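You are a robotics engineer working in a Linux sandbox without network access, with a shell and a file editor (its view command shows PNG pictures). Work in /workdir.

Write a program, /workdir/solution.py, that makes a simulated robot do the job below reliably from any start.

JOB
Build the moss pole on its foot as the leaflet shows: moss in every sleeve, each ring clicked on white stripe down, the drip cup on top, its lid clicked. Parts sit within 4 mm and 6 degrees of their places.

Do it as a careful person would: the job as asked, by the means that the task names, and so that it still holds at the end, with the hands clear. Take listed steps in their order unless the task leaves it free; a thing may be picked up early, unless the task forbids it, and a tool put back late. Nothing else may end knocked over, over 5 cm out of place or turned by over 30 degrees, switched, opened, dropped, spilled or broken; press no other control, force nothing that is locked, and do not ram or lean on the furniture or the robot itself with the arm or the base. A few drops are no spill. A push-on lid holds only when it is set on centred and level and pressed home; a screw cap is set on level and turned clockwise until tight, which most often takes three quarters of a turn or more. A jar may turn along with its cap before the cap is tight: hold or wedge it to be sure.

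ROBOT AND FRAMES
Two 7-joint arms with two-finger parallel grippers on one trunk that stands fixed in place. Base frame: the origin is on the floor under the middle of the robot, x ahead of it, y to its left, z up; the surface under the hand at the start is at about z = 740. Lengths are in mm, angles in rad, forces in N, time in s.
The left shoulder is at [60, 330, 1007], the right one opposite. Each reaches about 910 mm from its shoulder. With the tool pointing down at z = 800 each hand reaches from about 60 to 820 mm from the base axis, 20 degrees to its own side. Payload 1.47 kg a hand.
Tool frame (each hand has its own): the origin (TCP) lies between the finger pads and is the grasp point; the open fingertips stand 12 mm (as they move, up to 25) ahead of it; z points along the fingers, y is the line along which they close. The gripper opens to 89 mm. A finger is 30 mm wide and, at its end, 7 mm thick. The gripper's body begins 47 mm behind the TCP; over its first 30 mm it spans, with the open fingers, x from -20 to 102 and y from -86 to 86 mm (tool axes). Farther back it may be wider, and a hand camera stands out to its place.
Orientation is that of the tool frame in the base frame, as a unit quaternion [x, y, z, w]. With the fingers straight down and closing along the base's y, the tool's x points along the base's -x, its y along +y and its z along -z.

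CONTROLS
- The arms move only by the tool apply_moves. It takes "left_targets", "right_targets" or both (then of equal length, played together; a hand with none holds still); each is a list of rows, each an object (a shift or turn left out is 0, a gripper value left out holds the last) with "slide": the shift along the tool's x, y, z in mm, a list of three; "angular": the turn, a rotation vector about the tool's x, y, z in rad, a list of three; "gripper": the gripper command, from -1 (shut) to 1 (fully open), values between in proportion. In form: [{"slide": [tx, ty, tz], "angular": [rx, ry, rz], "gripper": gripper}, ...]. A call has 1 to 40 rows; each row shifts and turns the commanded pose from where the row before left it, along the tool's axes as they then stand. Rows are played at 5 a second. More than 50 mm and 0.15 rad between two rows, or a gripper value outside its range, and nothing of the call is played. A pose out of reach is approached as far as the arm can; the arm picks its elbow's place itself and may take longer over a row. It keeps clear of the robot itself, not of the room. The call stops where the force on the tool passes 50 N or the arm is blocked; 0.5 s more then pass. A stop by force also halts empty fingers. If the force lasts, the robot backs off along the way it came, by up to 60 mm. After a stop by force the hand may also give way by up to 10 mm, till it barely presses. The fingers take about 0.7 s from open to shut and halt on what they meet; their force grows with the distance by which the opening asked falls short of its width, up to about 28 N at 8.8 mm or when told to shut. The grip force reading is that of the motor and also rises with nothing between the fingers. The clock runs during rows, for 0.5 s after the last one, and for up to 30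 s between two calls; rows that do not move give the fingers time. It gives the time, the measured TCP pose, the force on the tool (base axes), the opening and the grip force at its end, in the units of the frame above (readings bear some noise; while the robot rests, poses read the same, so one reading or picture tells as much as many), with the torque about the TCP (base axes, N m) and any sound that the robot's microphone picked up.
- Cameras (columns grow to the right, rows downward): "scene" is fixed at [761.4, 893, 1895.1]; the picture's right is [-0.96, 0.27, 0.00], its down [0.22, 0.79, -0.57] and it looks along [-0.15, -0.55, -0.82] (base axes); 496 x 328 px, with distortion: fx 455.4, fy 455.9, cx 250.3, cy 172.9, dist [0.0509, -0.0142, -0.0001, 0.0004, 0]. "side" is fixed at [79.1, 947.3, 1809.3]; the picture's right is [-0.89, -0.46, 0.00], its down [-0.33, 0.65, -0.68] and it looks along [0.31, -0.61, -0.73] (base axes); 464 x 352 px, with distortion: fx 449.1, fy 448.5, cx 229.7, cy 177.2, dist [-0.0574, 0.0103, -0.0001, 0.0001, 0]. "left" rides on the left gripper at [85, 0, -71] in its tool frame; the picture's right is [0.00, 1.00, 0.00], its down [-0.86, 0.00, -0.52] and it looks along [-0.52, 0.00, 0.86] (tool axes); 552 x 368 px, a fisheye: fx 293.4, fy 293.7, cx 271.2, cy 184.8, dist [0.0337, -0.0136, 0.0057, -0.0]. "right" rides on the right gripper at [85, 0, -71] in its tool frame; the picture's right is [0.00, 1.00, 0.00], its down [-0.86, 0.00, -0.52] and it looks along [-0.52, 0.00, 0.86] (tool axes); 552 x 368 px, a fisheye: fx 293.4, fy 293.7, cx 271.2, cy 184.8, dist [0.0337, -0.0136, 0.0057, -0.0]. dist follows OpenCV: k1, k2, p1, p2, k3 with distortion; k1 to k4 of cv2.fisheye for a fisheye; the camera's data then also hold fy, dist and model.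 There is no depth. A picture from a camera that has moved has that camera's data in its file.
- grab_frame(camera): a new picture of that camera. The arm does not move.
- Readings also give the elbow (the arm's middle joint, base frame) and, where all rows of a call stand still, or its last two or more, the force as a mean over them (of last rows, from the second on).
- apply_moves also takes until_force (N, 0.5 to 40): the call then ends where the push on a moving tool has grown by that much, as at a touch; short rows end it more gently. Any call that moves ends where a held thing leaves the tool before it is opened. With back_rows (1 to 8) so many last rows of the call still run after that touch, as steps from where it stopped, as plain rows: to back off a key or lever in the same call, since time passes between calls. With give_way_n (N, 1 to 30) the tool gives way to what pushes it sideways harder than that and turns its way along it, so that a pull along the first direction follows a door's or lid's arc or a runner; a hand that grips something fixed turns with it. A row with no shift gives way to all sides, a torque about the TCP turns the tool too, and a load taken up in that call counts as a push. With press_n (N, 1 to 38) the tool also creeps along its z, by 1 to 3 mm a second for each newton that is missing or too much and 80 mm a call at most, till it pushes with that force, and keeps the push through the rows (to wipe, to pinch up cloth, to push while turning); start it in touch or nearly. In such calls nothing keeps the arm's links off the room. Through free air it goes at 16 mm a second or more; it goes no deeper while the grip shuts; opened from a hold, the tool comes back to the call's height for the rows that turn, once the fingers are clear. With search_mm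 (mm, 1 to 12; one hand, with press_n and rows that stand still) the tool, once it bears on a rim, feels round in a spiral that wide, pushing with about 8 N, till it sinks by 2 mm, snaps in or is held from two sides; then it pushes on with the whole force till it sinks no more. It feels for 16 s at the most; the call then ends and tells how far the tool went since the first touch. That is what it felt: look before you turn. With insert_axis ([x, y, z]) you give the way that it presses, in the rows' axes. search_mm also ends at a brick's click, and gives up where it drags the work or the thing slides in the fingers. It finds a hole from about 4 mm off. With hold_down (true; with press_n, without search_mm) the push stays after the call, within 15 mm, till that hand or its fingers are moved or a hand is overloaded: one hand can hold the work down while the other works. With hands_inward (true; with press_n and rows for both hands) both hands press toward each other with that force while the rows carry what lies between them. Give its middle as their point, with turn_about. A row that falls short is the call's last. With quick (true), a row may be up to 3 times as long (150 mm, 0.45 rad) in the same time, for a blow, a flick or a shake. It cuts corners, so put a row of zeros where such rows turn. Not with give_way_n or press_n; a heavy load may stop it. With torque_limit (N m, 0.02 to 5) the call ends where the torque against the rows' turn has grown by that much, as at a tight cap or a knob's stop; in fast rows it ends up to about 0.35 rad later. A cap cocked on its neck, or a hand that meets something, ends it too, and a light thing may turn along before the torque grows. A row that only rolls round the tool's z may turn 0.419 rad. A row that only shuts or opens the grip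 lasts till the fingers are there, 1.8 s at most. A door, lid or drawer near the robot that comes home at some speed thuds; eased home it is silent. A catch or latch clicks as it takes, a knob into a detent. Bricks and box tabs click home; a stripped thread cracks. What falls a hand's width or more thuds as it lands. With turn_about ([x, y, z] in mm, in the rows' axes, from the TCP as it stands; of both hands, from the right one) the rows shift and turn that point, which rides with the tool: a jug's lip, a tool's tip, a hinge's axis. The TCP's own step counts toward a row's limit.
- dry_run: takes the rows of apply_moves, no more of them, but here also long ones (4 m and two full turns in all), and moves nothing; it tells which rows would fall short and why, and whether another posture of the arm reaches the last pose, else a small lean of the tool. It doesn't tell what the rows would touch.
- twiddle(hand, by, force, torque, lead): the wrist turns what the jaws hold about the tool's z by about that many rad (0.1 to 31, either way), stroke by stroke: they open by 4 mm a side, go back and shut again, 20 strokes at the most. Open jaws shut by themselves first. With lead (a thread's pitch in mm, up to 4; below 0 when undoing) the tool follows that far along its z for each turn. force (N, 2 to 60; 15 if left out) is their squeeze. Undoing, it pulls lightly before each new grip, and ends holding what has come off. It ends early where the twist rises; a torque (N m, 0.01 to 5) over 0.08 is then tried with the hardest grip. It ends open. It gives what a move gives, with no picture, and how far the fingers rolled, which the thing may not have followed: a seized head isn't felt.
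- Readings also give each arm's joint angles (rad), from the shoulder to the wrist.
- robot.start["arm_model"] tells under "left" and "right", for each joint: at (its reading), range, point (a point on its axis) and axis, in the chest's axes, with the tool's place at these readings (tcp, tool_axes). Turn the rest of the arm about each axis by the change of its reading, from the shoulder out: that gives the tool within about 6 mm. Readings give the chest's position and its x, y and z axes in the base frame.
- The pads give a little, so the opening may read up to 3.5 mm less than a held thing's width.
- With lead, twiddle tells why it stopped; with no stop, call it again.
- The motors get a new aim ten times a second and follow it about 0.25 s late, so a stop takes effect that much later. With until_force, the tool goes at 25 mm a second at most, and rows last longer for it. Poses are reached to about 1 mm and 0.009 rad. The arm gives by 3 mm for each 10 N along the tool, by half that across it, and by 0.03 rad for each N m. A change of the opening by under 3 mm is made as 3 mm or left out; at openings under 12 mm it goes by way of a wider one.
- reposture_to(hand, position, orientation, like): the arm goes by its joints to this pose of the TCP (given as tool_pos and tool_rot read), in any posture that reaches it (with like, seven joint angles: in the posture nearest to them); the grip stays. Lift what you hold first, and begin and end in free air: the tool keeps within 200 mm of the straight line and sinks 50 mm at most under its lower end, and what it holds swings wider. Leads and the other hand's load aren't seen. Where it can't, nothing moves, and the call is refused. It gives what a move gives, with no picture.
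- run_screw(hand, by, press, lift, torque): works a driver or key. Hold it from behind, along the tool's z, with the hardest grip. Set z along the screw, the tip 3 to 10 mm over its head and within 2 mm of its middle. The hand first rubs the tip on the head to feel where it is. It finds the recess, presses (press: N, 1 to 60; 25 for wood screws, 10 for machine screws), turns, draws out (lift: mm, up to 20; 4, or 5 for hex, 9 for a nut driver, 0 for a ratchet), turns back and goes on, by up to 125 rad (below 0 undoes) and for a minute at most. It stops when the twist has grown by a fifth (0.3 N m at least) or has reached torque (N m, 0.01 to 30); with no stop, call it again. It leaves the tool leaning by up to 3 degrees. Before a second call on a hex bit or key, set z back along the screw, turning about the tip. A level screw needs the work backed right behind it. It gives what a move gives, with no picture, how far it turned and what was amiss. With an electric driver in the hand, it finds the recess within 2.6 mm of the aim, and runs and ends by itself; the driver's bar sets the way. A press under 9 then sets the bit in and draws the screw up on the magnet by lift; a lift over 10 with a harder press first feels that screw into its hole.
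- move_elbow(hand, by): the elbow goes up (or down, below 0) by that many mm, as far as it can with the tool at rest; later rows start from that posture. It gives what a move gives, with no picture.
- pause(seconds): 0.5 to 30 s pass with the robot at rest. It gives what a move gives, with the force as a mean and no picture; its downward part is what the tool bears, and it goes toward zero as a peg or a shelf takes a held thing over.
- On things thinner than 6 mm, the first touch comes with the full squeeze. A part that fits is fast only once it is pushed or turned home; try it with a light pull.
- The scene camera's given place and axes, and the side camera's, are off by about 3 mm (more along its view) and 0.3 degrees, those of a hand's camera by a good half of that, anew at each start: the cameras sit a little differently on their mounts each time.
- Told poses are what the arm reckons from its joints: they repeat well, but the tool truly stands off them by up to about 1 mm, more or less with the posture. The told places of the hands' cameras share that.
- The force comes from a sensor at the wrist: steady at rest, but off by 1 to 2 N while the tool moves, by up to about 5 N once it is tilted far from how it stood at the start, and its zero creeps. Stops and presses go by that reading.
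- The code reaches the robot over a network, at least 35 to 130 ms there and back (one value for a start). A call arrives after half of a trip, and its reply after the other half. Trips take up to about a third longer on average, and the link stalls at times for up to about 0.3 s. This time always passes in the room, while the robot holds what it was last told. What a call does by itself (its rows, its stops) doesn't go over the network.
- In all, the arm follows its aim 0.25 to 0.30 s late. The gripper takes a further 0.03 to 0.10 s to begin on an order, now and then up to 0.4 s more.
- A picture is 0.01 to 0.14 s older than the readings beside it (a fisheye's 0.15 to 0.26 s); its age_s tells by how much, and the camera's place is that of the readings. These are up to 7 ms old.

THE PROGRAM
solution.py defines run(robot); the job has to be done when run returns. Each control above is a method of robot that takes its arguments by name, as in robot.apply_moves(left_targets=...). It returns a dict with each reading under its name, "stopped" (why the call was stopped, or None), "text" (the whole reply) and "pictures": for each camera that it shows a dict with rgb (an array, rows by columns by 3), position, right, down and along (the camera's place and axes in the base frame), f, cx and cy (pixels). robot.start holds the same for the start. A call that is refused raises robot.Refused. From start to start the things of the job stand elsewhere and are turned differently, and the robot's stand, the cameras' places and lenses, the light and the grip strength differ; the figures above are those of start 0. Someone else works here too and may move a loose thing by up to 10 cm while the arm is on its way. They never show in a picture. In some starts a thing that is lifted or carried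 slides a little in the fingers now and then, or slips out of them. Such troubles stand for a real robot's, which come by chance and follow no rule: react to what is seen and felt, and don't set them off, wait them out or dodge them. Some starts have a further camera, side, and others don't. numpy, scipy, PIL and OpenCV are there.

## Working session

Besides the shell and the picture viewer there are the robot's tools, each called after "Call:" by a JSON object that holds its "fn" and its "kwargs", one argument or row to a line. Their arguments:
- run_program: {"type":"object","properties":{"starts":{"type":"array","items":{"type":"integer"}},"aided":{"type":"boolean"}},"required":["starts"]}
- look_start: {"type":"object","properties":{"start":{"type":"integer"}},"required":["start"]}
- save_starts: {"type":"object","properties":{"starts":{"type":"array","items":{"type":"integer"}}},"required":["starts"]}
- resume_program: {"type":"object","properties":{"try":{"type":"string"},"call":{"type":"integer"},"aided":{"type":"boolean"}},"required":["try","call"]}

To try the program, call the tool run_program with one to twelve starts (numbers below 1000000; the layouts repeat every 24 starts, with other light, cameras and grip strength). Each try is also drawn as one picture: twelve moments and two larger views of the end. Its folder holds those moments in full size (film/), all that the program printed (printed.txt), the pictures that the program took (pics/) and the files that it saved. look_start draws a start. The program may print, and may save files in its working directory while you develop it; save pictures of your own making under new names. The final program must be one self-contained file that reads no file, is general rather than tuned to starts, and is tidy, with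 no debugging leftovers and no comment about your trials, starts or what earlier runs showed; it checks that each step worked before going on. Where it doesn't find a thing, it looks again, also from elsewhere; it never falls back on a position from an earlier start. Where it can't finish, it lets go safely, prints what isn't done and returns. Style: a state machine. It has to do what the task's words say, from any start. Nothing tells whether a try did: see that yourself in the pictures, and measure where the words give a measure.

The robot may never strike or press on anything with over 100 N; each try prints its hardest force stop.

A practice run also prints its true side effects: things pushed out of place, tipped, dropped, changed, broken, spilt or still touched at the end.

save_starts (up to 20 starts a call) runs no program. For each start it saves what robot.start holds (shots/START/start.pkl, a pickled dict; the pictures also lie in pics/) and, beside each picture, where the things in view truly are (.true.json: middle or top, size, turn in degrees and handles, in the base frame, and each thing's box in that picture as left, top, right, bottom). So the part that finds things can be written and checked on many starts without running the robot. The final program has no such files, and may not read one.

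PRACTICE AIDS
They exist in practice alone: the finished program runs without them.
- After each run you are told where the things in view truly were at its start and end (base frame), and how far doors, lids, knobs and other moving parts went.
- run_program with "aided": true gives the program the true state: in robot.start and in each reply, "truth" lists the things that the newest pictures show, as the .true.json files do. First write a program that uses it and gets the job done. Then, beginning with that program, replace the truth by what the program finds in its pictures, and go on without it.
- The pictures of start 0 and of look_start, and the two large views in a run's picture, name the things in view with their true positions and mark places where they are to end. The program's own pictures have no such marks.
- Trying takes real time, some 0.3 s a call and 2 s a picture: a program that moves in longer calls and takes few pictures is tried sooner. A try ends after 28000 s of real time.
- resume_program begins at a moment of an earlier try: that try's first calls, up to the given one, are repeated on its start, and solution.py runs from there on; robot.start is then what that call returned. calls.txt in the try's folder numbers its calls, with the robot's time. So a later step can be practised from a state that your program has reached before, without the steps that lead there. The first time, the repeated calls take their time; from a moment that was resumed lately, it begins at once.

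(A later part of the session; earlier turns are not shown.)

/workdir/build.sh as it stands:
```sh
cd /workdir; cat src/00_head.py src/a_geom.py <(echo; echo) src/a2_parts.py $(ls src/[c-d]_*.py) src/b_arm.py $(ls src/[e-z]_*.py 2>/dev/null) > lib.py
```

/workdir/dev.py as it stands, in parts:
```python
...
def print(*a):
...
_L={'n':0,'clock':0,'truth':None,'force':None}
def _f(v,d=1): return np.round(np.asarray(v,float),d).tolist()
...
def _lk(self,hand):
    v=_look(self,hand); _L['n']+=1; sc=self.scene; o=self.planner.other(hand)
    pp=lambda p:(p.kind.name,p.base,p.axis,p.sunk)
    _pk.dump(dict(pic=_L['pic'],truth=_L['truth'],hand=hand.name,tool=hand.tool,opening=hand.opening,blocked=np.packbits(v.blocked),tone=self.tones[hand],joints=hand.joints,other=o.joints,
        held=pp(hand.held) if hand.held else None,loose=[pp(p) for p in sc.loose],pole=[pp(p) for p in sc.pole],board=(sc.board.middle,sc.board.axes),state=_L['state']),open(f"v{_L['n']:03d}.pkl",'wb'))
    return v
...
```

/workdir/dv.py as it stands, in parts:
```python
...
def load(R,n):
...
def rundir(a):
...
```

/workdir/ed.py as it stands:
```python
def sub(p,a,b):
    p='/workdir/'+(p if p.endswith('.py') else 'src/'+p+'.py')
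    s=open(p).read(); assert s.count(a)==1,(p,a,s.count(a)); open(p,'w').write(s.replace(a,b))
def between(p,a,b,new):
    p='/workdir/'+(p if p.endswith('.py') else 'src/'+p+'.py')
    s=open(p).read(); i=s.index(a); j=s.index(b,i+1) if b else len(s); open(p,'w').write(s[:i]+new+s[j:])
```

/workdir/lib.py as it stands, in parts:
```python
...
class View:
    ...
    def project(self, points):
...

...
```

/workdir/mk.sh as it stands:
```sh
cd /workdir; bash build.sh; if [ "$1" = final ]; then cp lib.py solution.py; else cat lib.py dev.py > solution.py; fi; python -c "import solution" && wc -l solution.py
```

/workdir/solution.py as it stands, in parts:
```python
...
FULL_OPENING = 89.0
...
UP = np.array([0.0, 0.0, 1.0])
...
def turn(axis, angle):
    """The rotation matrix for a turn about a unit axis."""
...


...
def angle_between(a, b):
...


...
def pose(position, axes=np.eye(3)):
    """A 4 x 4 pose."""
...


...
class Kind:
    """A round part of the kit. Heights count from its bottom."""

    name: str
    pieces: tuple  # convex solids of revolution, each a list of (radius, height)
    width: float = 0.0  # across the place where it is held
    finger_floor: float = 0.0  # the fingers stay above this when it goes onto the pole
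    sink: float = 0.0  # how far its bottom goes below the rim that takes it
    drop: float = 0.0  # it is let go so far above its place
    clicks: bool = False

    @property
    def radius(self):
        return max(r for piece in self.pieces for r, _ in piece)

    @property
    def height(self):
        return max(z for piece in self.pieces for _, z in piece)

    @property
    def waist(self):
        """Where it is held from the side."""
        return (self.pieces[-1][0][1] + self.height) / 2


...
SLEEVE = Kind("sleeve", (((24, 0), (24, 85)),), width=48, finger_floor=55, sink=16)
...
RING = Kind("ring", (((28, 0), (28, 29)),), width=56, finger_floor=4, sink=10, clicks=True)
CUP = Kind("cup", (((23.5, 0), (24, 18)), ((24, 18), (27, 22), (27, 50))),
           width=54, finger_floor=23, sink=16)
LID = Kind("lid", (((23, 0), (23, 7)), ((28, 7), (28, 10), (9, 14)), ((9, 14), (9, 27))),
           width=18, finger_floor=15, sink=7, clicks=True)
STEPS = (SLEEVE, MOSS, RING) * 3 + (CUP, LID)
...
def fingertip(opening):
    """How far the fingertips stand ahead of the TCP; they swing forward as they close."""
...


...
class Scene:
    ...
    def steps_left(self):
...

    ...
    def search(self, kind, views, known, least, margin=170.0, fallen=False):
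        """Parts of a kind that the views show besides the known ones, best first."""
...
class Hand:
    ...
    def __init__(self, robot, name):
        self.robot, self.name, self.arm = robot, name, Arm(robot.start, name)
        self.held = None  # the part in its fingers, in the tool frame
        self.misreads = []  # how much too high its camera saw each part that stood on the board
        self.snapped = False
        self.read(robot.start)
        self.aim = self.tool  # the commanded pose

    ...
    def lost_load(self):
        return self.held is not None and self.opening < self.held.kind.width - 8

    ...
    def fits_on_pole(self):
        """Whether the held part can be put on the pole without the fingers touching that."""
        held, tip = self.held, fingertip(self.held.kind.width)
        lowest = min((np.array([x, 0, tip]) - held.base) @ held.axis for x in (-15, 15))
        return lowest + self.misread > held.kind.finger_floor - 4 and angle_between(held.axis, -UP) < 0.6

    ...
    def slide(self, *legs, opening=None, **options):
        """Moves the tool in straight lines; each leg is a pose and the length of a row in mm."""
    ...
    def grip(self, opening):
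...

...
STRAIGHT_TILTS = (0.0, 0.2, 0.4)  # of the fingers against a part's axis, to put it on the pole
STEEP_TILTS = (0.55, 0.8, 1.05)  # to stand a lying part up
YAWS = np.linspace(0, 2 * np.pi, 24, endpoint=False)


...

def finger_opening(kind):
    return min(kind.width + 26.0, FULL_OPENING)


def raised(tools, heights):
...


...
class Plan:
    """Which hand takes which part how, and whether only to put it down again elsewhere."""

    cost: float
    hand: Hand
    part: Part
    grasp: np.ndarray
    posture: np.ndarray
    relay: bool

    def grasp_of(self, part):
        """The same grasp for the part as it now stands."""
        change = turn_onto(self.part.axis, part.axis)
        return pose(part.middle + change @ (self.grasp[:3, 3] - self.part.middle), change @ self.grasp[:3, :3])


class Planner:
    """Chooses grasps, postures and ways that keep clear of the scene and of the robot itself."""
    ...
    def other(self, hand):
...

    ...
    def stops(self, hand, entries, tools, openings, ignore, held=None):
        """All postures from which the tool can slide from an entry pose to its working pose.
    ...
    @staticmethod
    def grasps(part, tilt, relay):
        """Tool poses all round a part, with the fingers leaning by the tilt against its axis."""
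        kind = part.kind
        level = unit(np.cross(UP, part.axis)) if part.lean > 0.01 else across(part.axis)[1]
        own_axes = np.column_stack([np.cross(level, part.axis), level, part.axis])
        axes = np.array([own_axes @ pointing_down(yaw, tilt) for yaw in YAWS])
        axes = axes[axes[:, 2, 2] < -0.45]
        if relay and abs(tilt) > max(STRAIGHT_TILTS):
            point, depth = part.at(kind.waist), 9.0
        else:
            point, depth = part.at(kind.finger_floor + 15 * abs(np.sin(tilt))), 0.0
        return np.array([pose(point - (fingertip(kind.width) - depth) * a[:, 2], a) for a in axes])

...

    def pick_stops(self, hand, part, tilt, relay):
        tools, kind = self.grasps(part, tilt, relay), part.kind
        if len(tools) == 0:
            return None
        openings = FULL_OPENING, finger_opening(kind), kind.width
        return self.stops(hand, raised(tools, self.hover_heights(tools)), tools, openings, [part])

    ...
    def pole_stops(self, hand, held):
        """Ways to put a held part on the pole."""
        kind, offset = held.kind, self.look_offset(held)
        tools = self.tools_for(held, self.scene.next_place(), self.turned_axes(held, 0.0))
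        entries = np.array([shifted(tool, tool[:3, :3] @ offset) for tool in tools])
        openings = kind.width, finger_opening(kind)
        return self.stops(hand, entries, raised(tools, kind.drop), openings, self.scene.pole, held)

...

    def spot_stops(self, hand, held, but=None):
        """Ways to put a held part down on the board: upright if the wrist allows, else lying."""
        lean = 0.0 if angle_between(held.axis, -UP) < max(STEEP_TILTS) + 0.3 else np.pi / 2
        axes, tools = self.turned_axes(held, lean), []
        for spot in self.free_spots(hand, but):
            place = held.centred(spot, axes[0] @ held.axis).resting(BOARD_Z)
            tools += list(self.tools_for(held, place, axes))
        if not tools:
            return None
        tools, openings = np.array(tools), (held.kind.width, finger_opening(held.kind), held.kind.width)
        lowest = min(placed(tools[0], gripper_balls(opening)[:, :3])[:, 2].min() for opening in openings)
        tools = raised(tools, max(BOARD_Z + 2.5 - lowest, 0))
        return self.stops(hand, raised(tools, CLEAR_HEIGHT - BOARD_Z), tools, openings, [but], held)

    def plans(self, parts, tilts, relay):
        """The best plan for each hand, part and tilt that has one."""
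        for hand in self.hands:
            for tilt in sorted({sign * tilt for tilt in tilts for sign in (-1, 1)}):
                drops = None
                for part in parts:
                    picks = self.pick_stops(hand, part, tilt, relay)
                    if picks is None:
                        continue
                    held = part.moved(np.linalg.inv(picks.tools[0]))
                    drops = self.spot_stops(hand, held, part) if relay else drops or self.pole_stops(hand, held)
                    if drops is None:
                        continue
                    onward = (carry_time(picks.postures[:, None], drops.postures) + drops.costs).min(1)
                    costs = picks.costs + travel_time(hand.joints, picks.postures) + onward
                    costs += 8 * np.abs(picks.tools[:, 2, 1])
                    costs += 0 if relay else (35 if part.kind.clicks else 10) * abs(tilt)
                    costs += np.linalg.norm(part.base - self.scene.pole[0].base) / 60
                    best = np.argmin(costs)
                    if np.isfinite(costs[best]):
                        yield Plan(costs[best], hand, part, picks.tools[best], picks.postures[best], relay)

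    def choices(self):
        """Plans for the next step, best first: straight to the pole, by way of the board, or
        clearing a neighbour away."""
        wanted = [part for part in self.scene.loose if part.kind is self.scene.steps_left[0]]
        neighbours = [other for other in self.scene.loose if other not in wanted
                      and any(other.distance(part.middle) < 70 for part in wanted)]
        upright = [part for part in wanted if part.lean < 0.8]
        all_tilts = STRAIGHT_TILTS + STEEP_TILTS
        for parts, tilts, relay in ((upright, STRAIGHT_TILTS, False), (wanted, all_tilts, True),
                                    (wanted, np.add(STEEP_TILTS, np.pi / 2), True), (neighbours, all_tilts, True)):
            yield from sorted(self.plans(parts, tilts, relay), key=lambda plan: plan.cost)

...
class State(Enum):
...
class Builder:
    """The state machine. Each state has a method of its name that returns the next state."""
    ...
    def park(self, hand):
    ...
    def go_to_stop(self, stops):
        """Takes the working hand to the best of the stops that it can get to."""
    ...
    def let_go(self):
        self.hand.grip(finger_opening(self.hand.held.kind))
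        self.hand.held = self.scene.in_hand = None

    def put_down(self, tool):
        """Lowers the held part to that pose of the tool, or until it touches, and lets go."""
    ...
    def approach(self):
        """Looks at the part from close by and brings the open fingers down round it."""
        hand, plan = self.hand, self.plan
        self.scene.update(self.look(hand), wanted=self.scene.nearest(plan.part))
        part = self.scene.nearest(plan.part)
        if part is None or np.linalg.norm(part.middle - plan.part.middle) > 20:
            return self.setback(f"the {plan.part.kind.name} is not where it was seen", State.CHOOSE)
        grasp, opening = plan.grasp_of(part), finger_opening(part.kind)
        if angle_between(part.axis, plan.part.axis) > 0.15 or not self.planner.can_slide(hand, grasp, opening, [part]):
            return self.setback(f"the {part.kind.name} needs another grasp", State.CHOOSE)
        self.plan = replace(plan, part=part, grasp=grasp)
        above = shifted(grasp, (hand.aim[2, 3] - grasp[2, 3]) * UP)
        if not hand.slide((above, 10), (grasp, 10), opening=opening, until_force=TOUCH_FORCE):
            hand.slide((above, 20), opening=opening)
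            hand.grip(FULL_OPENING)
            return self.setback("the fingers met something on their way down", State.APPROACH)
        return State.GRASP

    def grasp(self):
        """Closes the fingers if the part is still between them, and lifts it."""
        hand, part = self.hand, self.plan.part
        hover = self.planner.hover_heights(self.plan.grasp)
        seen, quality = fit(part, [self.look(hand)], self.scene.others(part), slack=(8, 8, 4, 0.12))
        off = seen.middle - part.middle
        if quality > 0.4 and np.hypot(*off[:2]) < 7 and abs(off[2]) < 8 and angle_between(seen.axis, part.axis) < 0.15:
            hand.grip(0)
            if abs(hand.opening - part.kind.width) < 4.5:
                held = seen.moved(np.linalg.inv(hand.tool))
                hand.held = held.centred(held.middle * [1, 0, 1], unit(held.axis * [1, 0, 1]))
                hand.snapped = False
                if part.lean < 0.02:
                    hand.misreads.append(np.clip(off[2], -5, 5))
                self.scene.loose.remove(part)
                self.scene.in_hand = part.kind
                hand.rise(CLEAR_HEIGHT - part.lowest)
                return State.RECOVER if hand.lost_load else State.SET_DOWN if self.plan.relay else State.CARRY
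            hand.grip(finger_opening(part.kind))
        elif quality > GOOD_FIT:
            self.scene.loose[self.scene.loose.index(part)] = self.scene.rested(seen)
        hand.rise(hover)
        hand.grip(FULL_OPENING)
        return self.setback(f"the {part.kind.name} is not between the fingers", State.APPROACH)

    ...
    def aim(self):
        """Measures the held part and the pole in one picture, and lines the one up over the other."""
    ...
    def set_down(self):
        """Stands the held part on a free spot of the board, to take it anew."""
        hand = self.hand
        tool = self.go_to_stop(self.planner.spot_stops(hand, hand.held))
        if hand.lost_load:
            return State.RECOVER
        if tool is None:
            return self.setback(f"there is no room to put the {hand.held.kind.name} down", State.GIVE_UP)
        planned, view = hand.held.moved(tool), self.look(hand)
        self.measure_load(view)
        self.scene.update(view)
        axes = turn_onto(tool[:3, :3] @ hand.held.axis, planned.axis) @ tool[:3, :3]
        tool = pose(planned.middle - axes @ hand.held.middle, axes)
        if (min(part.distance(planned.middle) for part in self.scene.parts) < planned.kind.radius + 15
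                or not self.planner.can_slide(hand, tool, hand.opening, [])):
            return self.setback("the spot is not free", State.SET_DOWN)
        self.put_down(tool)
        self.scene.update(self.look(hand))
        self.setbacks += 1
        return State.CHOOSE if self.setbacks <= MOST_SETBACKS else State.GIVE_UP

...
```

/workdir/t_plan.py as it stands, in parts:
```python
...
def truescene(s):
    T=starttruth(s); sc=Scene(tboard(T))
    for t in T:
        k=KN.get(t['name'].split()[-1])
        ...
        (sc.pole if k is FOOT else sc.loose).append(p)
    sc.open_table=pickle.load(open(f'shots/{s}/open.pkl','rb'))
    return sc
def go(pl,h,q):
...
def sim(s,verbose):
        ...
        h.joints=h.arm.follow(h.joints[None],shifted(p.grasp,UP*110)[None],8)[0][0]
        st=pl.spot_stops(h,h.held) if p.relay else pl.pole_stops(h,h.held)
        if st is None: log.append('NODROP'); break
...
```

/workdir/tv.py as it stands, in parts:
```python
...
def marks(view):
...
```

```bash
cd /workdir; for s in 13 16; do grep -B3 -A5 "slipped" runs/014_start$s/log.txt | sed -E 's/(survey->CHOOSE cpu[0-9.]* ).*( [a-z]*\[[^]]*\]\/(9|8)[0-9]).*/\1\2/' | cut -c1-170; done; cat slides.py | head -30; python slides.py runs/013_* runs/014_*
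```

```text
  74.7 v10 grasp->CARRY cpu0.1 moss[516.3, -199.6, 786.9]/1 q0.78 held[-11.4, 0.0, 84.2] tilt10.6 w39.6
  76.2 v10 carry->AIM cpu0.1 
  77.3 v11 aim->RECOVER cpu0.0  held[-11.4, 0.0, 84.2] tilt10.6 w0.0
Step 2: the moss has slipped out of the fingers.
  80.8 v11 recover->CHECK cpu0.0 
Step 2: the moss is not seen in its place.
  87.0 v13 check->SURVEY cpu0.1 
 116.3 v17 survey->CHOOSE cpu2.0  moss[434.0, 1.0, 769.4]/90
 125.8 v17 choose->APPROACH cpu2.7 left moss[372.5, 39.9, 788.5]/0 relay=False cost10.6 z[0.0, 0.0, -1.0] q[2.2, -0.3, -1.4, 2.3, -0.4, 0.9, 1.0]
--
      !240.2 left at [521.4, 23.3, 1043.9] F[-1.7, -2.1, -0.1] w0.0  the held thing left the tool ['heard: thud']
      reposture left False [510.0, -12.0, 1065.0] [-0.07, 0.49, 0.92, 1.3, -0.21, 1.53, 1.42] [-0.08, -0.06, -0.04, 0.11, 0.06, -0.06, -0.13]
 240.2 v31 carry->RECOVER cpu0.3 
Step 5: the moss has slipped out of the fingers.
 243.3 v31 recover->SURVEY cpu0.0 
 274.6 v35 survey->CHOOSE cpu1.9  moss[631.2, 61.6, 760.4]/90
 282.9 v35 choose->APPROACH cpu1.6 left moss[434.2, 1.0, 769.4]/90 relay=True cost8.1 z[-0.35, -0.36, -0.87] q[-0.1, 0.4, 0.7, 2.0, 0.3, 1.0, 1.1]
 288.9 v36 approach->GRASP cpu0.1 moss[430.6, 1.2, 769.4]/90
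 293.1 v37 grasp->SET_DOWN cpu0.1 moss[430.2, 0.3, 769.6]/90 q0.79 held[-34.5, 0.0, 34.6] tilt49.8 w40.0
 252.1 v29 approach->GRASP cpu0.1 sleeve[492.9, 194.6, 791.5]/0
      !256.5 right at [492.1, 194.2, 935.8] F[0.1, -0.2, 0.5] w0.0  the held thing left the tool []
 256.5 v30 grasp->RECOVER cpu0.1 sleeve[493.0, 194.2, 791.0]/1 q0.97 held[-1.0, 0.0, 78.5] tilt0.5 w0.0
Step 7: the sleeve has slipped out of the fingers.
 259.8 v30 recover->SURVEY cpu0.0 
 289.4 v34 survey->CHOOSE cpu2.2  sleeve[426.6, 164.8, 773.0]/90
 298.6 v34 choose->APPROACH cpu2.5 right sleeve[426.6, 164.8, 773.0]/90 relay=True cost12.0 z[0.64, 0.29, -0.72] q[0.2, 0.5, 0.9, 2.1, -1.6, 0.7, 1.8]
 304.5 v35 approach->GRASP cpu0.1 sleeve[429.2, 165.3, 773.0]/90
 308.6 v36 grasp->SET_DOWN cpu0.1 sleeve[429.4, 165.0, 772.5]/89 q0.93 held[29.4, 0.0, 44.2] tilt-40.2 w46.9
import re,sys,glob,numpy as np
for f in sys.argv[1:]:
    last=None; out=[]
    for l in open(f+'/log.txt'):
        m=re.search(r'v(\d+) (grasp|aim)->.*held(\[.*?\]) tilt(\S+)',l)
        if not m: continue
        h=np.array(eval(m[3])); t=float(m[4])
        if m[2]=='grasp': last=h,t; k=re.search(r'cpu\S+ ([a-z]+)',l)[1]
        elif last:
            d=h-last[0]; q=re.search(r'qh(\S+).*qs(\S+)',l)
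            if abs(d[0])>2.5 or abs(d[2])>2.5 or abs(t-last[1])>4 or float(q[1])<.7 or float(q[2])<.6: out.append(f"v{m[1]} {k} d{d.round(1)} dt{t-last[1]:.0f} qh{q[1]} qs{q[2]}")
            last=h,t
    print(f,'; '.join(out))
runs/013_start11 
runs/013_start12 
runs/013_start13 
runs/013_start15 
runs/013_start16 
runs/013_start17 v27 ring d[-0.3 -0.3 -3.9] dt-0 qh1.00 qs0.93Traceback (most recent call last):
  File "/workdir/slides.py", line 11, in <module>
    if abs(d[0])>2.5 or abs(d[2])>2.5 or abs(t-last[1])>4 or float(q[1])<.7 or float(q[2])<.6: out.append(f"v{m[1]} {k} d{d.round(1)} dt{t-last[1]:.0f} qh{q[1]} qs{q[2]}")
                                                                   ~^^^
TypeError: 'NoneType' object is not subscriptable
```

```bash
cd /workdir; python - <<'E'
from ed import *
sub('a2_parts','''    width: float = 0.0  # across the place where it is held
''','''    width: float = 0.0  # across the place where it is held from above
''')
sub('a2_parts','''        """Where it is held from the side."""
        return (self.pieces[-1][0][1] + self.height) / 2
''','''        """The middle of its widest piece, where it is held from the side."""
        widest = max(self.pieces, key=max)
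        return (widest[0][1] + widest[-1][1]) / 2
''')
sub('e_hand','''        self.held = None  # the part in its fingers, in the tool frame
''','''        self.held = None  # the part in its fingers, in the tool frame
        self.held_width = 0.0
''')
sub('e_hand','self.opening < self.held.kind.width - 8','self.opening < self.held_width - 8')
sub('e_hand','fingertip(self.held.kind.width)','fingertip(self.held_width)')
sub('f_plan','''def finger_opening(kind):
    return min(kind.width + 26.0, FULL_OPENING)
''','''def from_the_side(tilt):
    return abs(tilt) > max(STRAIGHT_TILTS)


def grasp_width(kind, tilt):
    return 2 * kind.radius if from_the_side(tilt) else kind.width


def finger_opening(width):
    return min(width + 26.0, FULL_OPENING)
''')
sub('f_plan','''    grasp: np.ndarray
    posture''','''    grasp: np.ndarray
    width: float
    posture''')
sub('f_plan','def grasps(part, tilt, relay):','def grasps(part, tilt):')
sub('f_plan','if relay and abs(tilt) > max(STRAIGHT_TILTS):','if from_the_side(tilt):')
sub('f_plan','''        return np.array([pose(point - (fingertip(kind.width) - depth) * a[:, 2], a) for a in axes])''',
'''        ahead = fingertip(grasp_width(kind, tilt)) - depth
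        return np.array([pose(point - ahead * a[:, 2], a) for a in axes])''')
between('f_plan','    def pick_stops','        return self.stops(hand, raised(tools, self.hover','''    def pick_stops(self, hand, part, tilt):
        tools, width = self.grasps(part, tilt), grasp_width(part.kind, tilt)
        if len(tools) == 0:
            return None
        openings = FULL_OPENING, finger_opening(width), width
''')
sub('f_plan','openings = kind.width, finger_opening(kind)','openings = kind.width, finger_opening(kind.width)')
between('f_plan','    def spot_stops','        axes, tools = ','''    def spot_stops(self, hand, held, width, but=None):
        """Ways to put a held part down on the board: upright if the wrist allows, else on its side.

        The lid is put down aslant then, and settles by itself.
        """
        lean = angle_between(held.axis, -UP) - max(STEEP_TILTS)
        lean = 0.0 if lean < 0.3 else lean if held.kind is LID else np.pi / 2
''')
sub('f_plan','(held.kind.width, finger_opening(held.kind), held.kind.width)','(width, finger_opening(width), width)')
sub('f_plan','''                    picks = self.pick_stops(hand, part, tilt, relay)
''','''                    picks, width = self.pick_stops(hand, part, tilt), grasp_width(part.kind, tilt)
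''')
sub('f_plan','self.spot_stops(hand, held, part) if','self.spot_stops(hand, held, width, part) if')
sub('f_plan','picks.tools[best], picks.postures[best], relay)','picks.tools[best], width, picks.postures[best], relay)')
sub('f_plan','''STEEP_TILTS = (0.55, 0.8, 1.05)  # to stand a lying part up
''','''STEEP_TILTS = (0.55, 0.8, 1.05)  # to stand a lying part up
OVER_TILTS = (1.85, 2.1, 2.35, 2.6)  # to lay down one that is the wrong way up
''')
sub('f_plan','(wanted, np.add(STEEP_TILTS, np.pi / 2), True)','(toppled, OVER_TILTS, True)')
sub('f_plan','''        all_tilts = STRAIGHT''','''        toppled = [part for part in wanted if part.lean > 1.9]
        all_tilts = STRAIGHT''')
sub('g_build','finger_opening(self.hand.held.kind)','finger_opening(self.hand.held_width)')
sub('g_build','plan.grasp_of(part), finger_opening(part.kind)','plan.grasp_of(part), finger_opening(plan.width)')
sub('g_build','abs(hand.opening - part.kind.width) < 4.5','abs(hand.opening - self.plan.width) < 4.5')
sub('g_build','''                hand.snapped = False
''','''                hand.held_width, hand.snapped = hand.opening, False
''')
sub('g_build','hand.grip(finger_opening(part.kind))','hand.grip(finger_opening(self.plan.width))')
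sub('g_build','self.planner.spot_stops(hand, hand.held)','self.planner.spot_stops(hand, hand.held, hand.held_width)')
sub('t_plan.py','pl.spot_stops(h,h.held)','pl.spot_stops(h,h.held,p.width)')
sub('dv.py',"sc.open_table=pickle","sc.open_table=d['open'] if 'open' in d else pickle")
sub('dev.py',"state=_L['state'])","state=_L['state'],open=sc.open_table.astype(np.float16))")
sub('slides.py',"q=re.search(r'qh(\\S+).*qs(\\S+)',l)","q=re.search(r'qh(\\S+).*qs(\\S+)',l) or [0,1,1]")
E
cat > dev2.py <<'E'


# ---- practice only: drops parts on purpose to exercise the recovery ----
_ORDER=[LID,LID,LID,CUP,CUP,RING,RING,RING,SLEEVE]
_rng=np.random.default_rng(0)
def _first(kind):
    global STEPS
    s=list(STEPS); s.remove(kind); STEPS=(kind,)+tuple(s)
_plans=Planner.plans
def _pl(self,parts,tilts,relay):
    k=self.scene.steps_left[0]; bad=[p for p in self.scene.loose if p.kind is k and p.lean>.8]
    return _plans(self,[p for p in parts if p in bad or p.kind is not k] if bad else parts,tilts,relay)
Planner.plans=_pl
_D={'n':0,'skip':False}
def _carry(self):
    h=self.hand; _L['state']='drop'; self.setbacks=0
    if _D['n']>0 and (_D['n']==len(_ORDER) or _ORDER[_D['n']] is not h.held.kind):
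        self.go(h,self.plan.posture); self.put_down(self.plan.grasp)
        if _D['n']==len(_ORDER): return State.FINISH
        _first(_ORDER[_D['n']]); return State.CHOOSE
    _D['n']+=1; self.park(self.planner.other(h))
    self.go_to_stop(self.planner.spot_stops(h,h.held,h.held_width))
    h.slide((pose(h.aim[:3,3]+UP*_rng.uniform(10,120),h.aim[:3,:3]@turn([0,1,0],_rng.uniform(-.5,.5))),30))
    h.grip(89); h.grip(0); print(f"DROP {h.held.kind.name} from {_f(h.tool[:3,3],0)}")
    return State.RECOVER
Builder.carry=_carry
_run=run
def run(robot):
    global _rng
    _rng=np.random.default_rng(int(abs(robot.start['left_tool_pos'][0])*10)); _first(_ORDER[0]); _run(robot)
_sv=Builder.survey
def _sv2(self):
    n=_L['n']; r=_sv(self); T={}
    for k in range(n+1,_L['n']+1):
        for t in _pk.load(open(f'v{k:03d}.pkl','rb'))['truth']: T[tuple(t['centre'])]=t
    print(' TRUE',[(t['name'].split()[-1],t['centre'],t['tilt']) for t in T.values() if t['tilt']>5 or t['name'].endswith(STEPS[0].name)])
    return r
Builder.survey=_sv2
E
bash mk.sh; cat dev2.py >> solution.py; python -c "import solution"
```

```text
1786 solution.py
```

Call:
{"fn": "run_program", "kwargs": {
  "starts": [1,15,6],
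  "aided": true
}}

```text
start 1: the program ran to its end; ended at 856 s after 404 calls; force stops 0; side effects: mp sleeve1 on the floor; picture: runs/015_start1/film.png
truly, at the start (base frame, mm): cast pole foot middle [488.0, -59.0, 763.0], turned 143.0 degrees; black mesh sleeve middle [572.0, 356.0, 791.0], turned 150.0 degrees; pressed moss core middle [526.0, 178.0, 788.0], turned -165.0 degrees; black mesh sleeve middle [583.0, 77.0, 791.0], turned 130.0 degrees; pressed moss core middle [484.0, 99.0, 788.0], turned 19.0 degrees; black mesh sleeve middle [448.0, 196.0, 791.0], turned -14.0 degrees; pressed moss core middle [343.0, 43.0, 788.0], turned 37.0 degrees; white drip cup middle [550.0, -277.0, 774.0], turned -147.0 degrees; green joining ring middle [332.0, -142.0, 763.0], turned -41.0 degrees; green joining ring middle [321.0, -35.0, 763.0], turned 166.0 degrees; green joining ring middle [385.0, -296.0, 763.0], turned -165.0 degrees; blue drip lid middle [529.0, -393.0, 762.0], turned -133.0 degrees; moss pole kit board middle [480.0, -61.0, 744.0], turned -91.0 degrees; moss pole leaflet middle [878.0, -149.0, 873.0], turned -106.0 degrees
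truly, at the end (base frame, mm): 
DROP lid from [559.0, -422.0, 1008.0]
Step 1: the lid has slipped out of the fingers.
DROP lid from [559.0, -422.0, 930.0]
Step 1: the lid has slipped out of the fingers.
DROP lid from [560.0, -422.0, 975.0]
Step 1: the lid has slipped out of the fingers.
DROP cup from [543.0, -276.0, 986.0]
Step 1: the cup has slipped out of the fingers.
Step 1: the cup needs another grasp.
DROP cup from [538.0, -276.0, 963.0]
Step 1: the cup has slipped out of the fingers.
Step 1: the cup is not where it was seen.
Step 1: there is no clear way to a cup.
Step 1: the cup needs another grasp.
Step 1: the cup needs another grasp.
Step 1: the cup is not between the fingers.
DROP ring from [379.0, -100.0, 957.0]
Step 1: the ring has slipped out of the fingers.
DROP ring from [380.0, -100.0, 948.0]
Step 1: the ring has slipped out of the fingers.
DROP ring from [379.0, -98.0, 958.0]
Step 1: the ring has slipped out of the fingers.
DROP sleeve from [379.0, -100.0, 1027.0]
Step 1: the sleeve has slipped out of the fingers.
The moss pole is built.

start 15: the program ran to its end; ended at 1099 s after 451 calls; force stops 0; side effects: none; picture: runs/015_start15/film.png
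truly, at the start (base frame, mm): cast pole foot middle [515.0, -10.0, 763.0], turned -90.0 degrees; black mesh sleeve middle [330.0, 264.0, 791.0], turned 120.0 degrees; pressed moss core middle [386.0, -50.0, 788.0], turned -54.0 degrees; black mesh sleeve middle [340.0, 187.0, 791.0], turned 161.0 degrees; pressed moss core middle [572.0, 404.0, 788.0], turned -77.0 degrees; black mesh sleeve middle [438.0, 301.0, 791.0], turned -110.0 degrees; pressed moss core middle [536.0, 146.0, 788.0], turned -74.0 degrees; white drip cup middle [384.0, 41.0, 774.0], turned 48.0 degrees; green joining ring middle [516.0, -128.0, 763.0], turned -52.0 degrees; green joining ring middle [355.0, -148.0, 763.0], turned -118.0 degrees; green joining ring middle [332.0, -246.0, 763.0], turned 107.0 degrees; blue drip lid middle [576.0, -299.0, 762.0], turned 169.0 degrees; moss pole kit board middle [480.0, -10.0, 744.0], turned -90.0 degrees
truly, at the end (base frame, mm): cast pole foot middle [515.0, -10.0, 763.0], turned -90.0 degrees; black mesh sleeve middle [330.0, 264.0, 791.0], turned 120.0 degrees; pressed moss core middle [386.0, -50.0, 788.0], turned -54.0 degrees; black mesh sleeve middle [340.0, 187.0, 791.0], turned 161.0 degrees; pressed moss core middle [523.0, 242.0, 788.0], turned -122.0 degrees; black mesh sleeve middle [438.0, 301.0, 791.0], turned -110.0 degrees; pressed moss core middle [536.0, 146.0, 788.0], turned -74.0 degrees; white drip cup middle [527.0, 359.0, 774.0], turned -4.0 degrees; green joining ring middle [516.0, -128.0, 763.0], turned -52.0 degrees; green joining ring middle [440.0, -280.0, 763.0], turned -149.0 degrees; green joining ring middle [332.0, -246.0, 763.0], turned 107.0 degrees; blue drip lid middle [560.0, -263.0, 762.0], turned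 173.0 degrees
DROP lid from [561.0, -261.0, 1016.0]
Step 1: the lid has slipped out of the fingers.
DROP lid from [558.0, -257.0, 962.0]
Step 1: the lid has slipped out of the fingers.
DROP lid from [561.0, -261.0, 1017.0]
Step 1: the lid has slipped out of the fingers.
DROP cup from [377.0, 82.0, 1001.0]
Step 1: the cup has slipped out of the fingers.
Step 1: there is no clear way to a cup.
Step 1: there is no clear way to a cup.
Step 1: there is no clear way to a cup.
Step 1: there is no clear way to a cup.
DROP cup from [520.0, 240.0, 962.0]
Step 1: the cup has slipped out of the fingers.
Step 1: there is no clear way to a cup.
Step 1: there is no clear way to a cup.
Step 1: there is no clear way to a cup.
Step 1: there is no clear way to a cup.
Step 1: there is no clear way to a cup.
Step 1: there is no clear way to a cup.
Step 1: there is no clear way to a cup.
Step 1: there is no clear way to a cup.
Step 1: there is no clear way to a cup.
Step 1: there is no clear way to a cup.
Step 1: there is no clear way to a cup.
Step 1: there is no clear way to a cup.
Step 1: there is no clear way to a cup.
Not done, because there is no clear way to a cup. Still to go on the pole: cup, lid, sleeve, moss, ring, sleeve, moss, ring, sleeve, moss, ring.

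start 6: the program ran to its end; ended at 759 s after 301 calls; force stops 0; side effects: none; picture: runs/015_start6/film.png
truly, at the start (base frame, mm): cast pole foot middle [505.0, -62.0, 763.0], turned -114.0 degrees; black mesh sleeve middle [373.0, -3.0, 791.0], turned 162.0 degrees; pressed moss core middle [387.0, 74.0, 788.0], turned -25.0 degrees; black mesh sleeve middle [628.0, -12.0, 791.0], turned 97.0 degrees; pressed moss core middle [415.0, 142.0, 788.0], turned 150.0 degrees; black mesh sleeve middle [501.0, 295.0, 791.0], turned 122.0 degrees; pressed moss core middle [363.0, 223.0, 788.0], turned -47.0 degrees; white drip cup middle [622.0, 73.0, 774.0], turned -168.0 degrees; green joining ring middle [423.0, -216.0, 763.0], turned -136.0 degrees; green joining ring middle [347.0, -75.0, 763.0], turned -3.0 degrees; green joining ring middle [329.0, -408.0, 763.0], turned 88.0 degrees; blue drip lid middle [568.0, -340.0, 762.0], turned 17.0 degrees; moss pole kit board middle [481.0, -39.0, 744.0], turned -91.0 degrees
truly, at the end (base frame, mm): cast pole foot middle [505.0, -62.0, 763.0], turned -114.0 degrees; black mesh sleeve middle [373.0, -3.0, 791.0], turned 162.0 degrees; pressed moss core middle [387.0, 74.0, 788.0], turned -25.0 degrees; black mesh sleeve middle [628.0, -12.0, 791.0], turned 97.0 degrees; pressed moss core middle [415.0, 142.0, 788.0], turned 150.0 degrees; black mesh sleeve middle [464.0, 219.0, 791.0], turned 93.0 degrees; pressed moss core middle [363.0, 223.0, 788.0], turned -47.0 degrees; white drip cup middle [579.0, 285.0, 774.0], turned 130.0 degrees; green joining ring middle [423.0, -216.0, 763.0], turned -136.0 degrees; green joining ring middle [347.0, -75.0, 763.0], turned -3.0 degrees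; green joining ring middle [329.0, -408.0, 763.0], turned 88.0 degrees; blue drip lid middle [561.0, -345.0, 762.0], turned 16.0 degrees
DROP lid from [561.0, -240.0, 934.0]
Step 1: the lid has slipped out of the fingers.
DROP lid from [555.0, -239.0, 993.0]
Step 1: the lid has slipped out of the fingers.
DROP lid from [560.0, -344.0, 919.0]
Step 1: the lid has slipped out of the fingers.
DROP cup from [540.0, 140.0, 1015.0]
Step 1: the cup has slipped out of the fingers.
Step 1: there is no clear way to a cup.
Step 1: there is no clear way to a cup.
Step 1: there is no clear way to a cup.
Step 1: there is no clear way to a cup.
Step 1: there is no clear way to a cup.
Step 1: there is no clear way to a cup.
Step 1: there is no clear way to a cup.
Step 1: there is no clear way to a cup.
Step 1: there is no clear way to a cup.
Step 1: there is no clear way to a cup.
Step 1: there is no clear way to a cup.
Step 1: there is no clear way to a cup.
Step 1: there is no clear way to a cup.
Not done, because there is no clear way to a cup. Still to go on the pole: cup, lid, sleeve, moss, ring, sleeve, moss, ring, sleeve, moss, ring.
```

```bash
cd /workdir; cat > lg2.sh <<'E'
for f in "$@"; do echo "== $f"; grep -E "TRUE|DROP|survey->|choose->APP|Step|refused|Trace|Error" runs/$f/log.txt | grep -v slipped | python3 -c "
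import sys,re
last=None
for l in sys.stdin:
    l=l.rstrip()
    if 'survey->' in l: l='   '+l.split()[1]+' SEEN '+' '.join(m[0] for m in re.finditer(r'[a-z]+\[[^\]]*\]/(\d+)',l) if int(m[1])>4)
    l=re.sub(r'(\d+)\.\d\b',r'\1',l) if 'choose' not in l else re.sub(r'cpu\S+|q\[.*','',l)
    k=re.sub(r'v\d+|[\d.]+','',l)
    if k in (last or []): continue
    last=((last or [])+[k])[-3:] if 'DROP' not in l else []
    print(l[:170])
"; done
E
bash lg2.sh 015_start1 015_start15 015_start6 | grep -v "lid\["
```

```text
== 015_start1
   v4 SEEN 
 TRUE [('lid', [529, -393, 762], 0)]
DROP lid from [559, -422, 1008]
   v10 SEEN 
 TRUE [('lid', [538, -420, 762], 0)]
DROP lid from [559, -422, 930]
   v16 SEEN 
 TRUE [('lid', [556, -425, 762], 0)]
DROP lid from [560, -422, 975]
   v22 SEEN 
 TRUE [('lid', [555, -426, 762], 0)]
 236.1 v24 choose->APPROACH  right cup[551.4, -279.1, 774.0]/0 relay=False cost8.6 z[-0.05, -0.19, -0.98] 
DROP cup from [543, -276, 986]
   v30 SEEN cup[467, -347, 776]/90
 TRUE [('cup', [467, -345, 776], 81)]
 297.6 v30 choose->APPROACH  right cup[467.7, -347.0, 776.0]/90 relay=True cost18.0 z[0.23, 0.49, -0.84] 
Step 1: the cup needs another grasp.
 333.5 v35 choose->APPROACH  right cup[540.0, -279.6, 774.0]/0 relay=False cost8.2 z[0.0, 0.0, -1.0] 
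DROP cup from [538, -276, 963]
   v41 SEEN cup[638, -354, 772]/60
 TRUE [('cup', [631, -349, 776], 81)]
 392.6 v41 choose->APPROACH  right cup[638.2, -354.1, 772.9]/60 relay=True cost12.8 z[-0.12, -0.21, -0.97] 
Step 1: the cup is not where it was seen.
Step 1: there is no clear way to a cup.
   v46 SEEN cup[638, -352, 775]/115
 TRUE [('cup', [631, -349, 776], 81)]
 435.9 v46 choose->APPROACH  right cup[638.0, -352.3, 775.1]/115 relay=True cost9.9 z[0.06, -0.15, -0.99] 
Step 1: the cup needs another grasp.
 440.2 v47 choose->APPROACH  right cup[628.9, -344.5, 770.9]/69 relay=True cost9.6 z[-0.11, 0.1, -0.99] 
Step 1: the cup is not between the fingers.
 486.5 v54 choose->APPROACH  right cup[540.0, -279.9, 774.0]/0 relay=False cost8.9 z[0.0, 0.0, -1.0] 
 518.0 v56 choose->APPROACH  left ring[333.5, -144.5, 763.5]/0 relay=False cost8.4 z[0.0, 0.0, -1.0] 
DROP ring from [379, -100, 957]
   v62 SEEN 
 TRUE [('ring', [352, -99, 763], 0), ('ring', [321, -35, 763], 0), ('ring', [385, -296, 763], 0)]
 580.4 v62 choose->APPROACH  left ring[353.6, -101.8, 763.5]/0 relay=False cost8.8 z[0.0, 0.0, -1.0] 
DROP ring from [380, -100, 948]
   v68 SEEN 
 TRUE [('ring', [378, -99, 763], 0), ('ring', [321, -35, 763], 0), ('ring', [385, -296, 763], 0)]
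 641.2 v68 choose->APPROACH  left ring[380.4, -101.5, 763.5]/0 relay=False cost7.8 z[0.0, 0.0, -1.0] 
DROP ring from [379, -98, 958]
   v81 SEEN ring[318, -35, 763]/19
 TRUE [('ring', [126, -124, 61], 180), ('ring', [315, -34, 763], 19), ('ring', [385, -296, 763], 0)]
 765.5 v81 choose->APPROACH  right ring[318.1, -35.6, 763.0]/19 relay=False cost15.3 z[0.33, -0.01, -0.94] 
 798.0 v83 choose->APPROACH  left sleeve[586.4, 73.1, 791.5]/0 relay=False cost6.2 z[0.0, 0.0, -1.0] 
DROP sleeve from [379, -100, 1027]
 830.9 v87 choose->APPROACH  left ring[313.2, -34.9, 761.9]/17 relay=False cost11.7 z[0.29, -0.01, -0.96] 
== 015_start15
   v4 SEEN 
 TRUE [('lid', [576, -299, 762], 0)]
DROP lid from [561, -261, 1016]
   v10 SEEN 
 TRUE [('lid', [559, -258, 762], 0)]
DROP lid from [558, -257, 962]
   v16 SEEN 
 TRUE [('lid', [561, -266, 762], 0)]
DROP lid from [561, -261, 1017]
   v22 SEEN 
 TRUE [('lid', [560, -263, 762], 0)]
 222.6 v24 choose->APPROACH  right cup[385.3, 41.6, 774.0]/0 relay=False cost7.5 z[0.14, -0.14, -0.98] 
DROP cup from [377, 82, 1001]
   v32 SEEN cup[781, 17, 767]/90
 TRUE [('cup', [417, -161, 776], 82)]
Step 1: there is no clear way to a cup.
   v59 SEEN cup[417, -160, 776]/90
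 541.2 v59 choose->APPROACH  left ring[356.8, -147.7, 763.5]/0 relay=True cost10.1 z[0.2, -0.0, -0.98] 
 570.9 v63 choose->APPROACH  left cup[419.2, -160.4, 773.0]/82 relay=True cost8.7 z[0.17, 0.33, -0.93] 
 601.1 v67 choose->APPROACH  left cup[500.2, 239.9, 774.0]/0 relay=False cost11.0 z[0.0, 0.0, -1.0] 
DROP cup from [520, 240, 962]
   v73 SEEN cup[528, 359, 774]/180
 TRUE [('cup', [527, 359, 774], 180)]
 659.7 v73 choose->APPROACH  left moss[572.3, 404.8, 788.5]/0 relay=True cost10.7 z[-0.0, -0.39, -0.92] 
Step 1: there is no clear way to a cup.
   v81 SEEN cup[528, 359, 774]/180
 TRUE [('cup', [527, 359, 774], 180)]
== 015_start6
   v4 SEEN 
 TRUE [('lid', [568, -340, 762], 0)]
DROP lid from [561, -240, 934]
   v10 SEEN 
 TRUE [('lid', [556, -238, 762], 0)]
DROP lid from [555, -239, 993]
   v16 SEEN 
 TRUE [('lid', [541, -217, 762], 0)]
DROP lid from [560, -344, 919]
   v22 SEEN 
 TRUE [('lid', [561, -345, 762], 0)]
 238.2 v24 choose->APPROACH  left cup[619.0, 71.6, 774.0]/0 relay=False cost6.9 z[0.0, 0.0, -1.0] 
DROP cup from [540, 140, 1015]
   v30 SEEN cup[575, 282, 774]/180
 TRUE [('cup', [579, 285, 774], 180)]
 303.3 v30 choose->APPROACH  left sleeve[498.7, 292.8, 791.5]/0 relay=True cost9.9 z[-0.0, -0.39, -0.92] 
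Step 1: there is no clear way to a cup.
   v38 SEEN cup[575, 282, 774]/180
 TRUE [('cup', [579, 285, 774], 180)]
```

```bash
cd /workdir; python - <<'E'
from dv import *
ims=[]
for a,ns,c in (('15:1',(38,39,42,47),(631,-349,776)),('15:15',(29,30,31,64),(417,-161,776)),('15:15',(29,30,31,32),(781,17,767))):
    for n in ns:
        d,v,sc,held=load(rundir(a),n); px=v.project(np.array(c,float)); r=int(60*293/np.linalg.norm(v.eye-c))
        im=np.ascontiguousarray(d['pic']['rgb'][...,::-1]); mk=np.dstack([v.hints[CUP]*255,v.hints[CUP]*255,v.marks[CUP]*255.]).astype(np.uint8)
        cut=lambda i:cv2.resize(cv2.getRectSubPix(i,(2*r,2*r),tuple(map(float,px))),(150,150),interpolation=cv2.INTER_CUBIC)
        ims.append(np.hstack([cut(im),cut(mk)]))
cv2.imwrite('v/a.png',np.vstack([np.hstack(ims[i:i+4]) for i in range(0,12,4)]))
E
```

```text
(no output)
```

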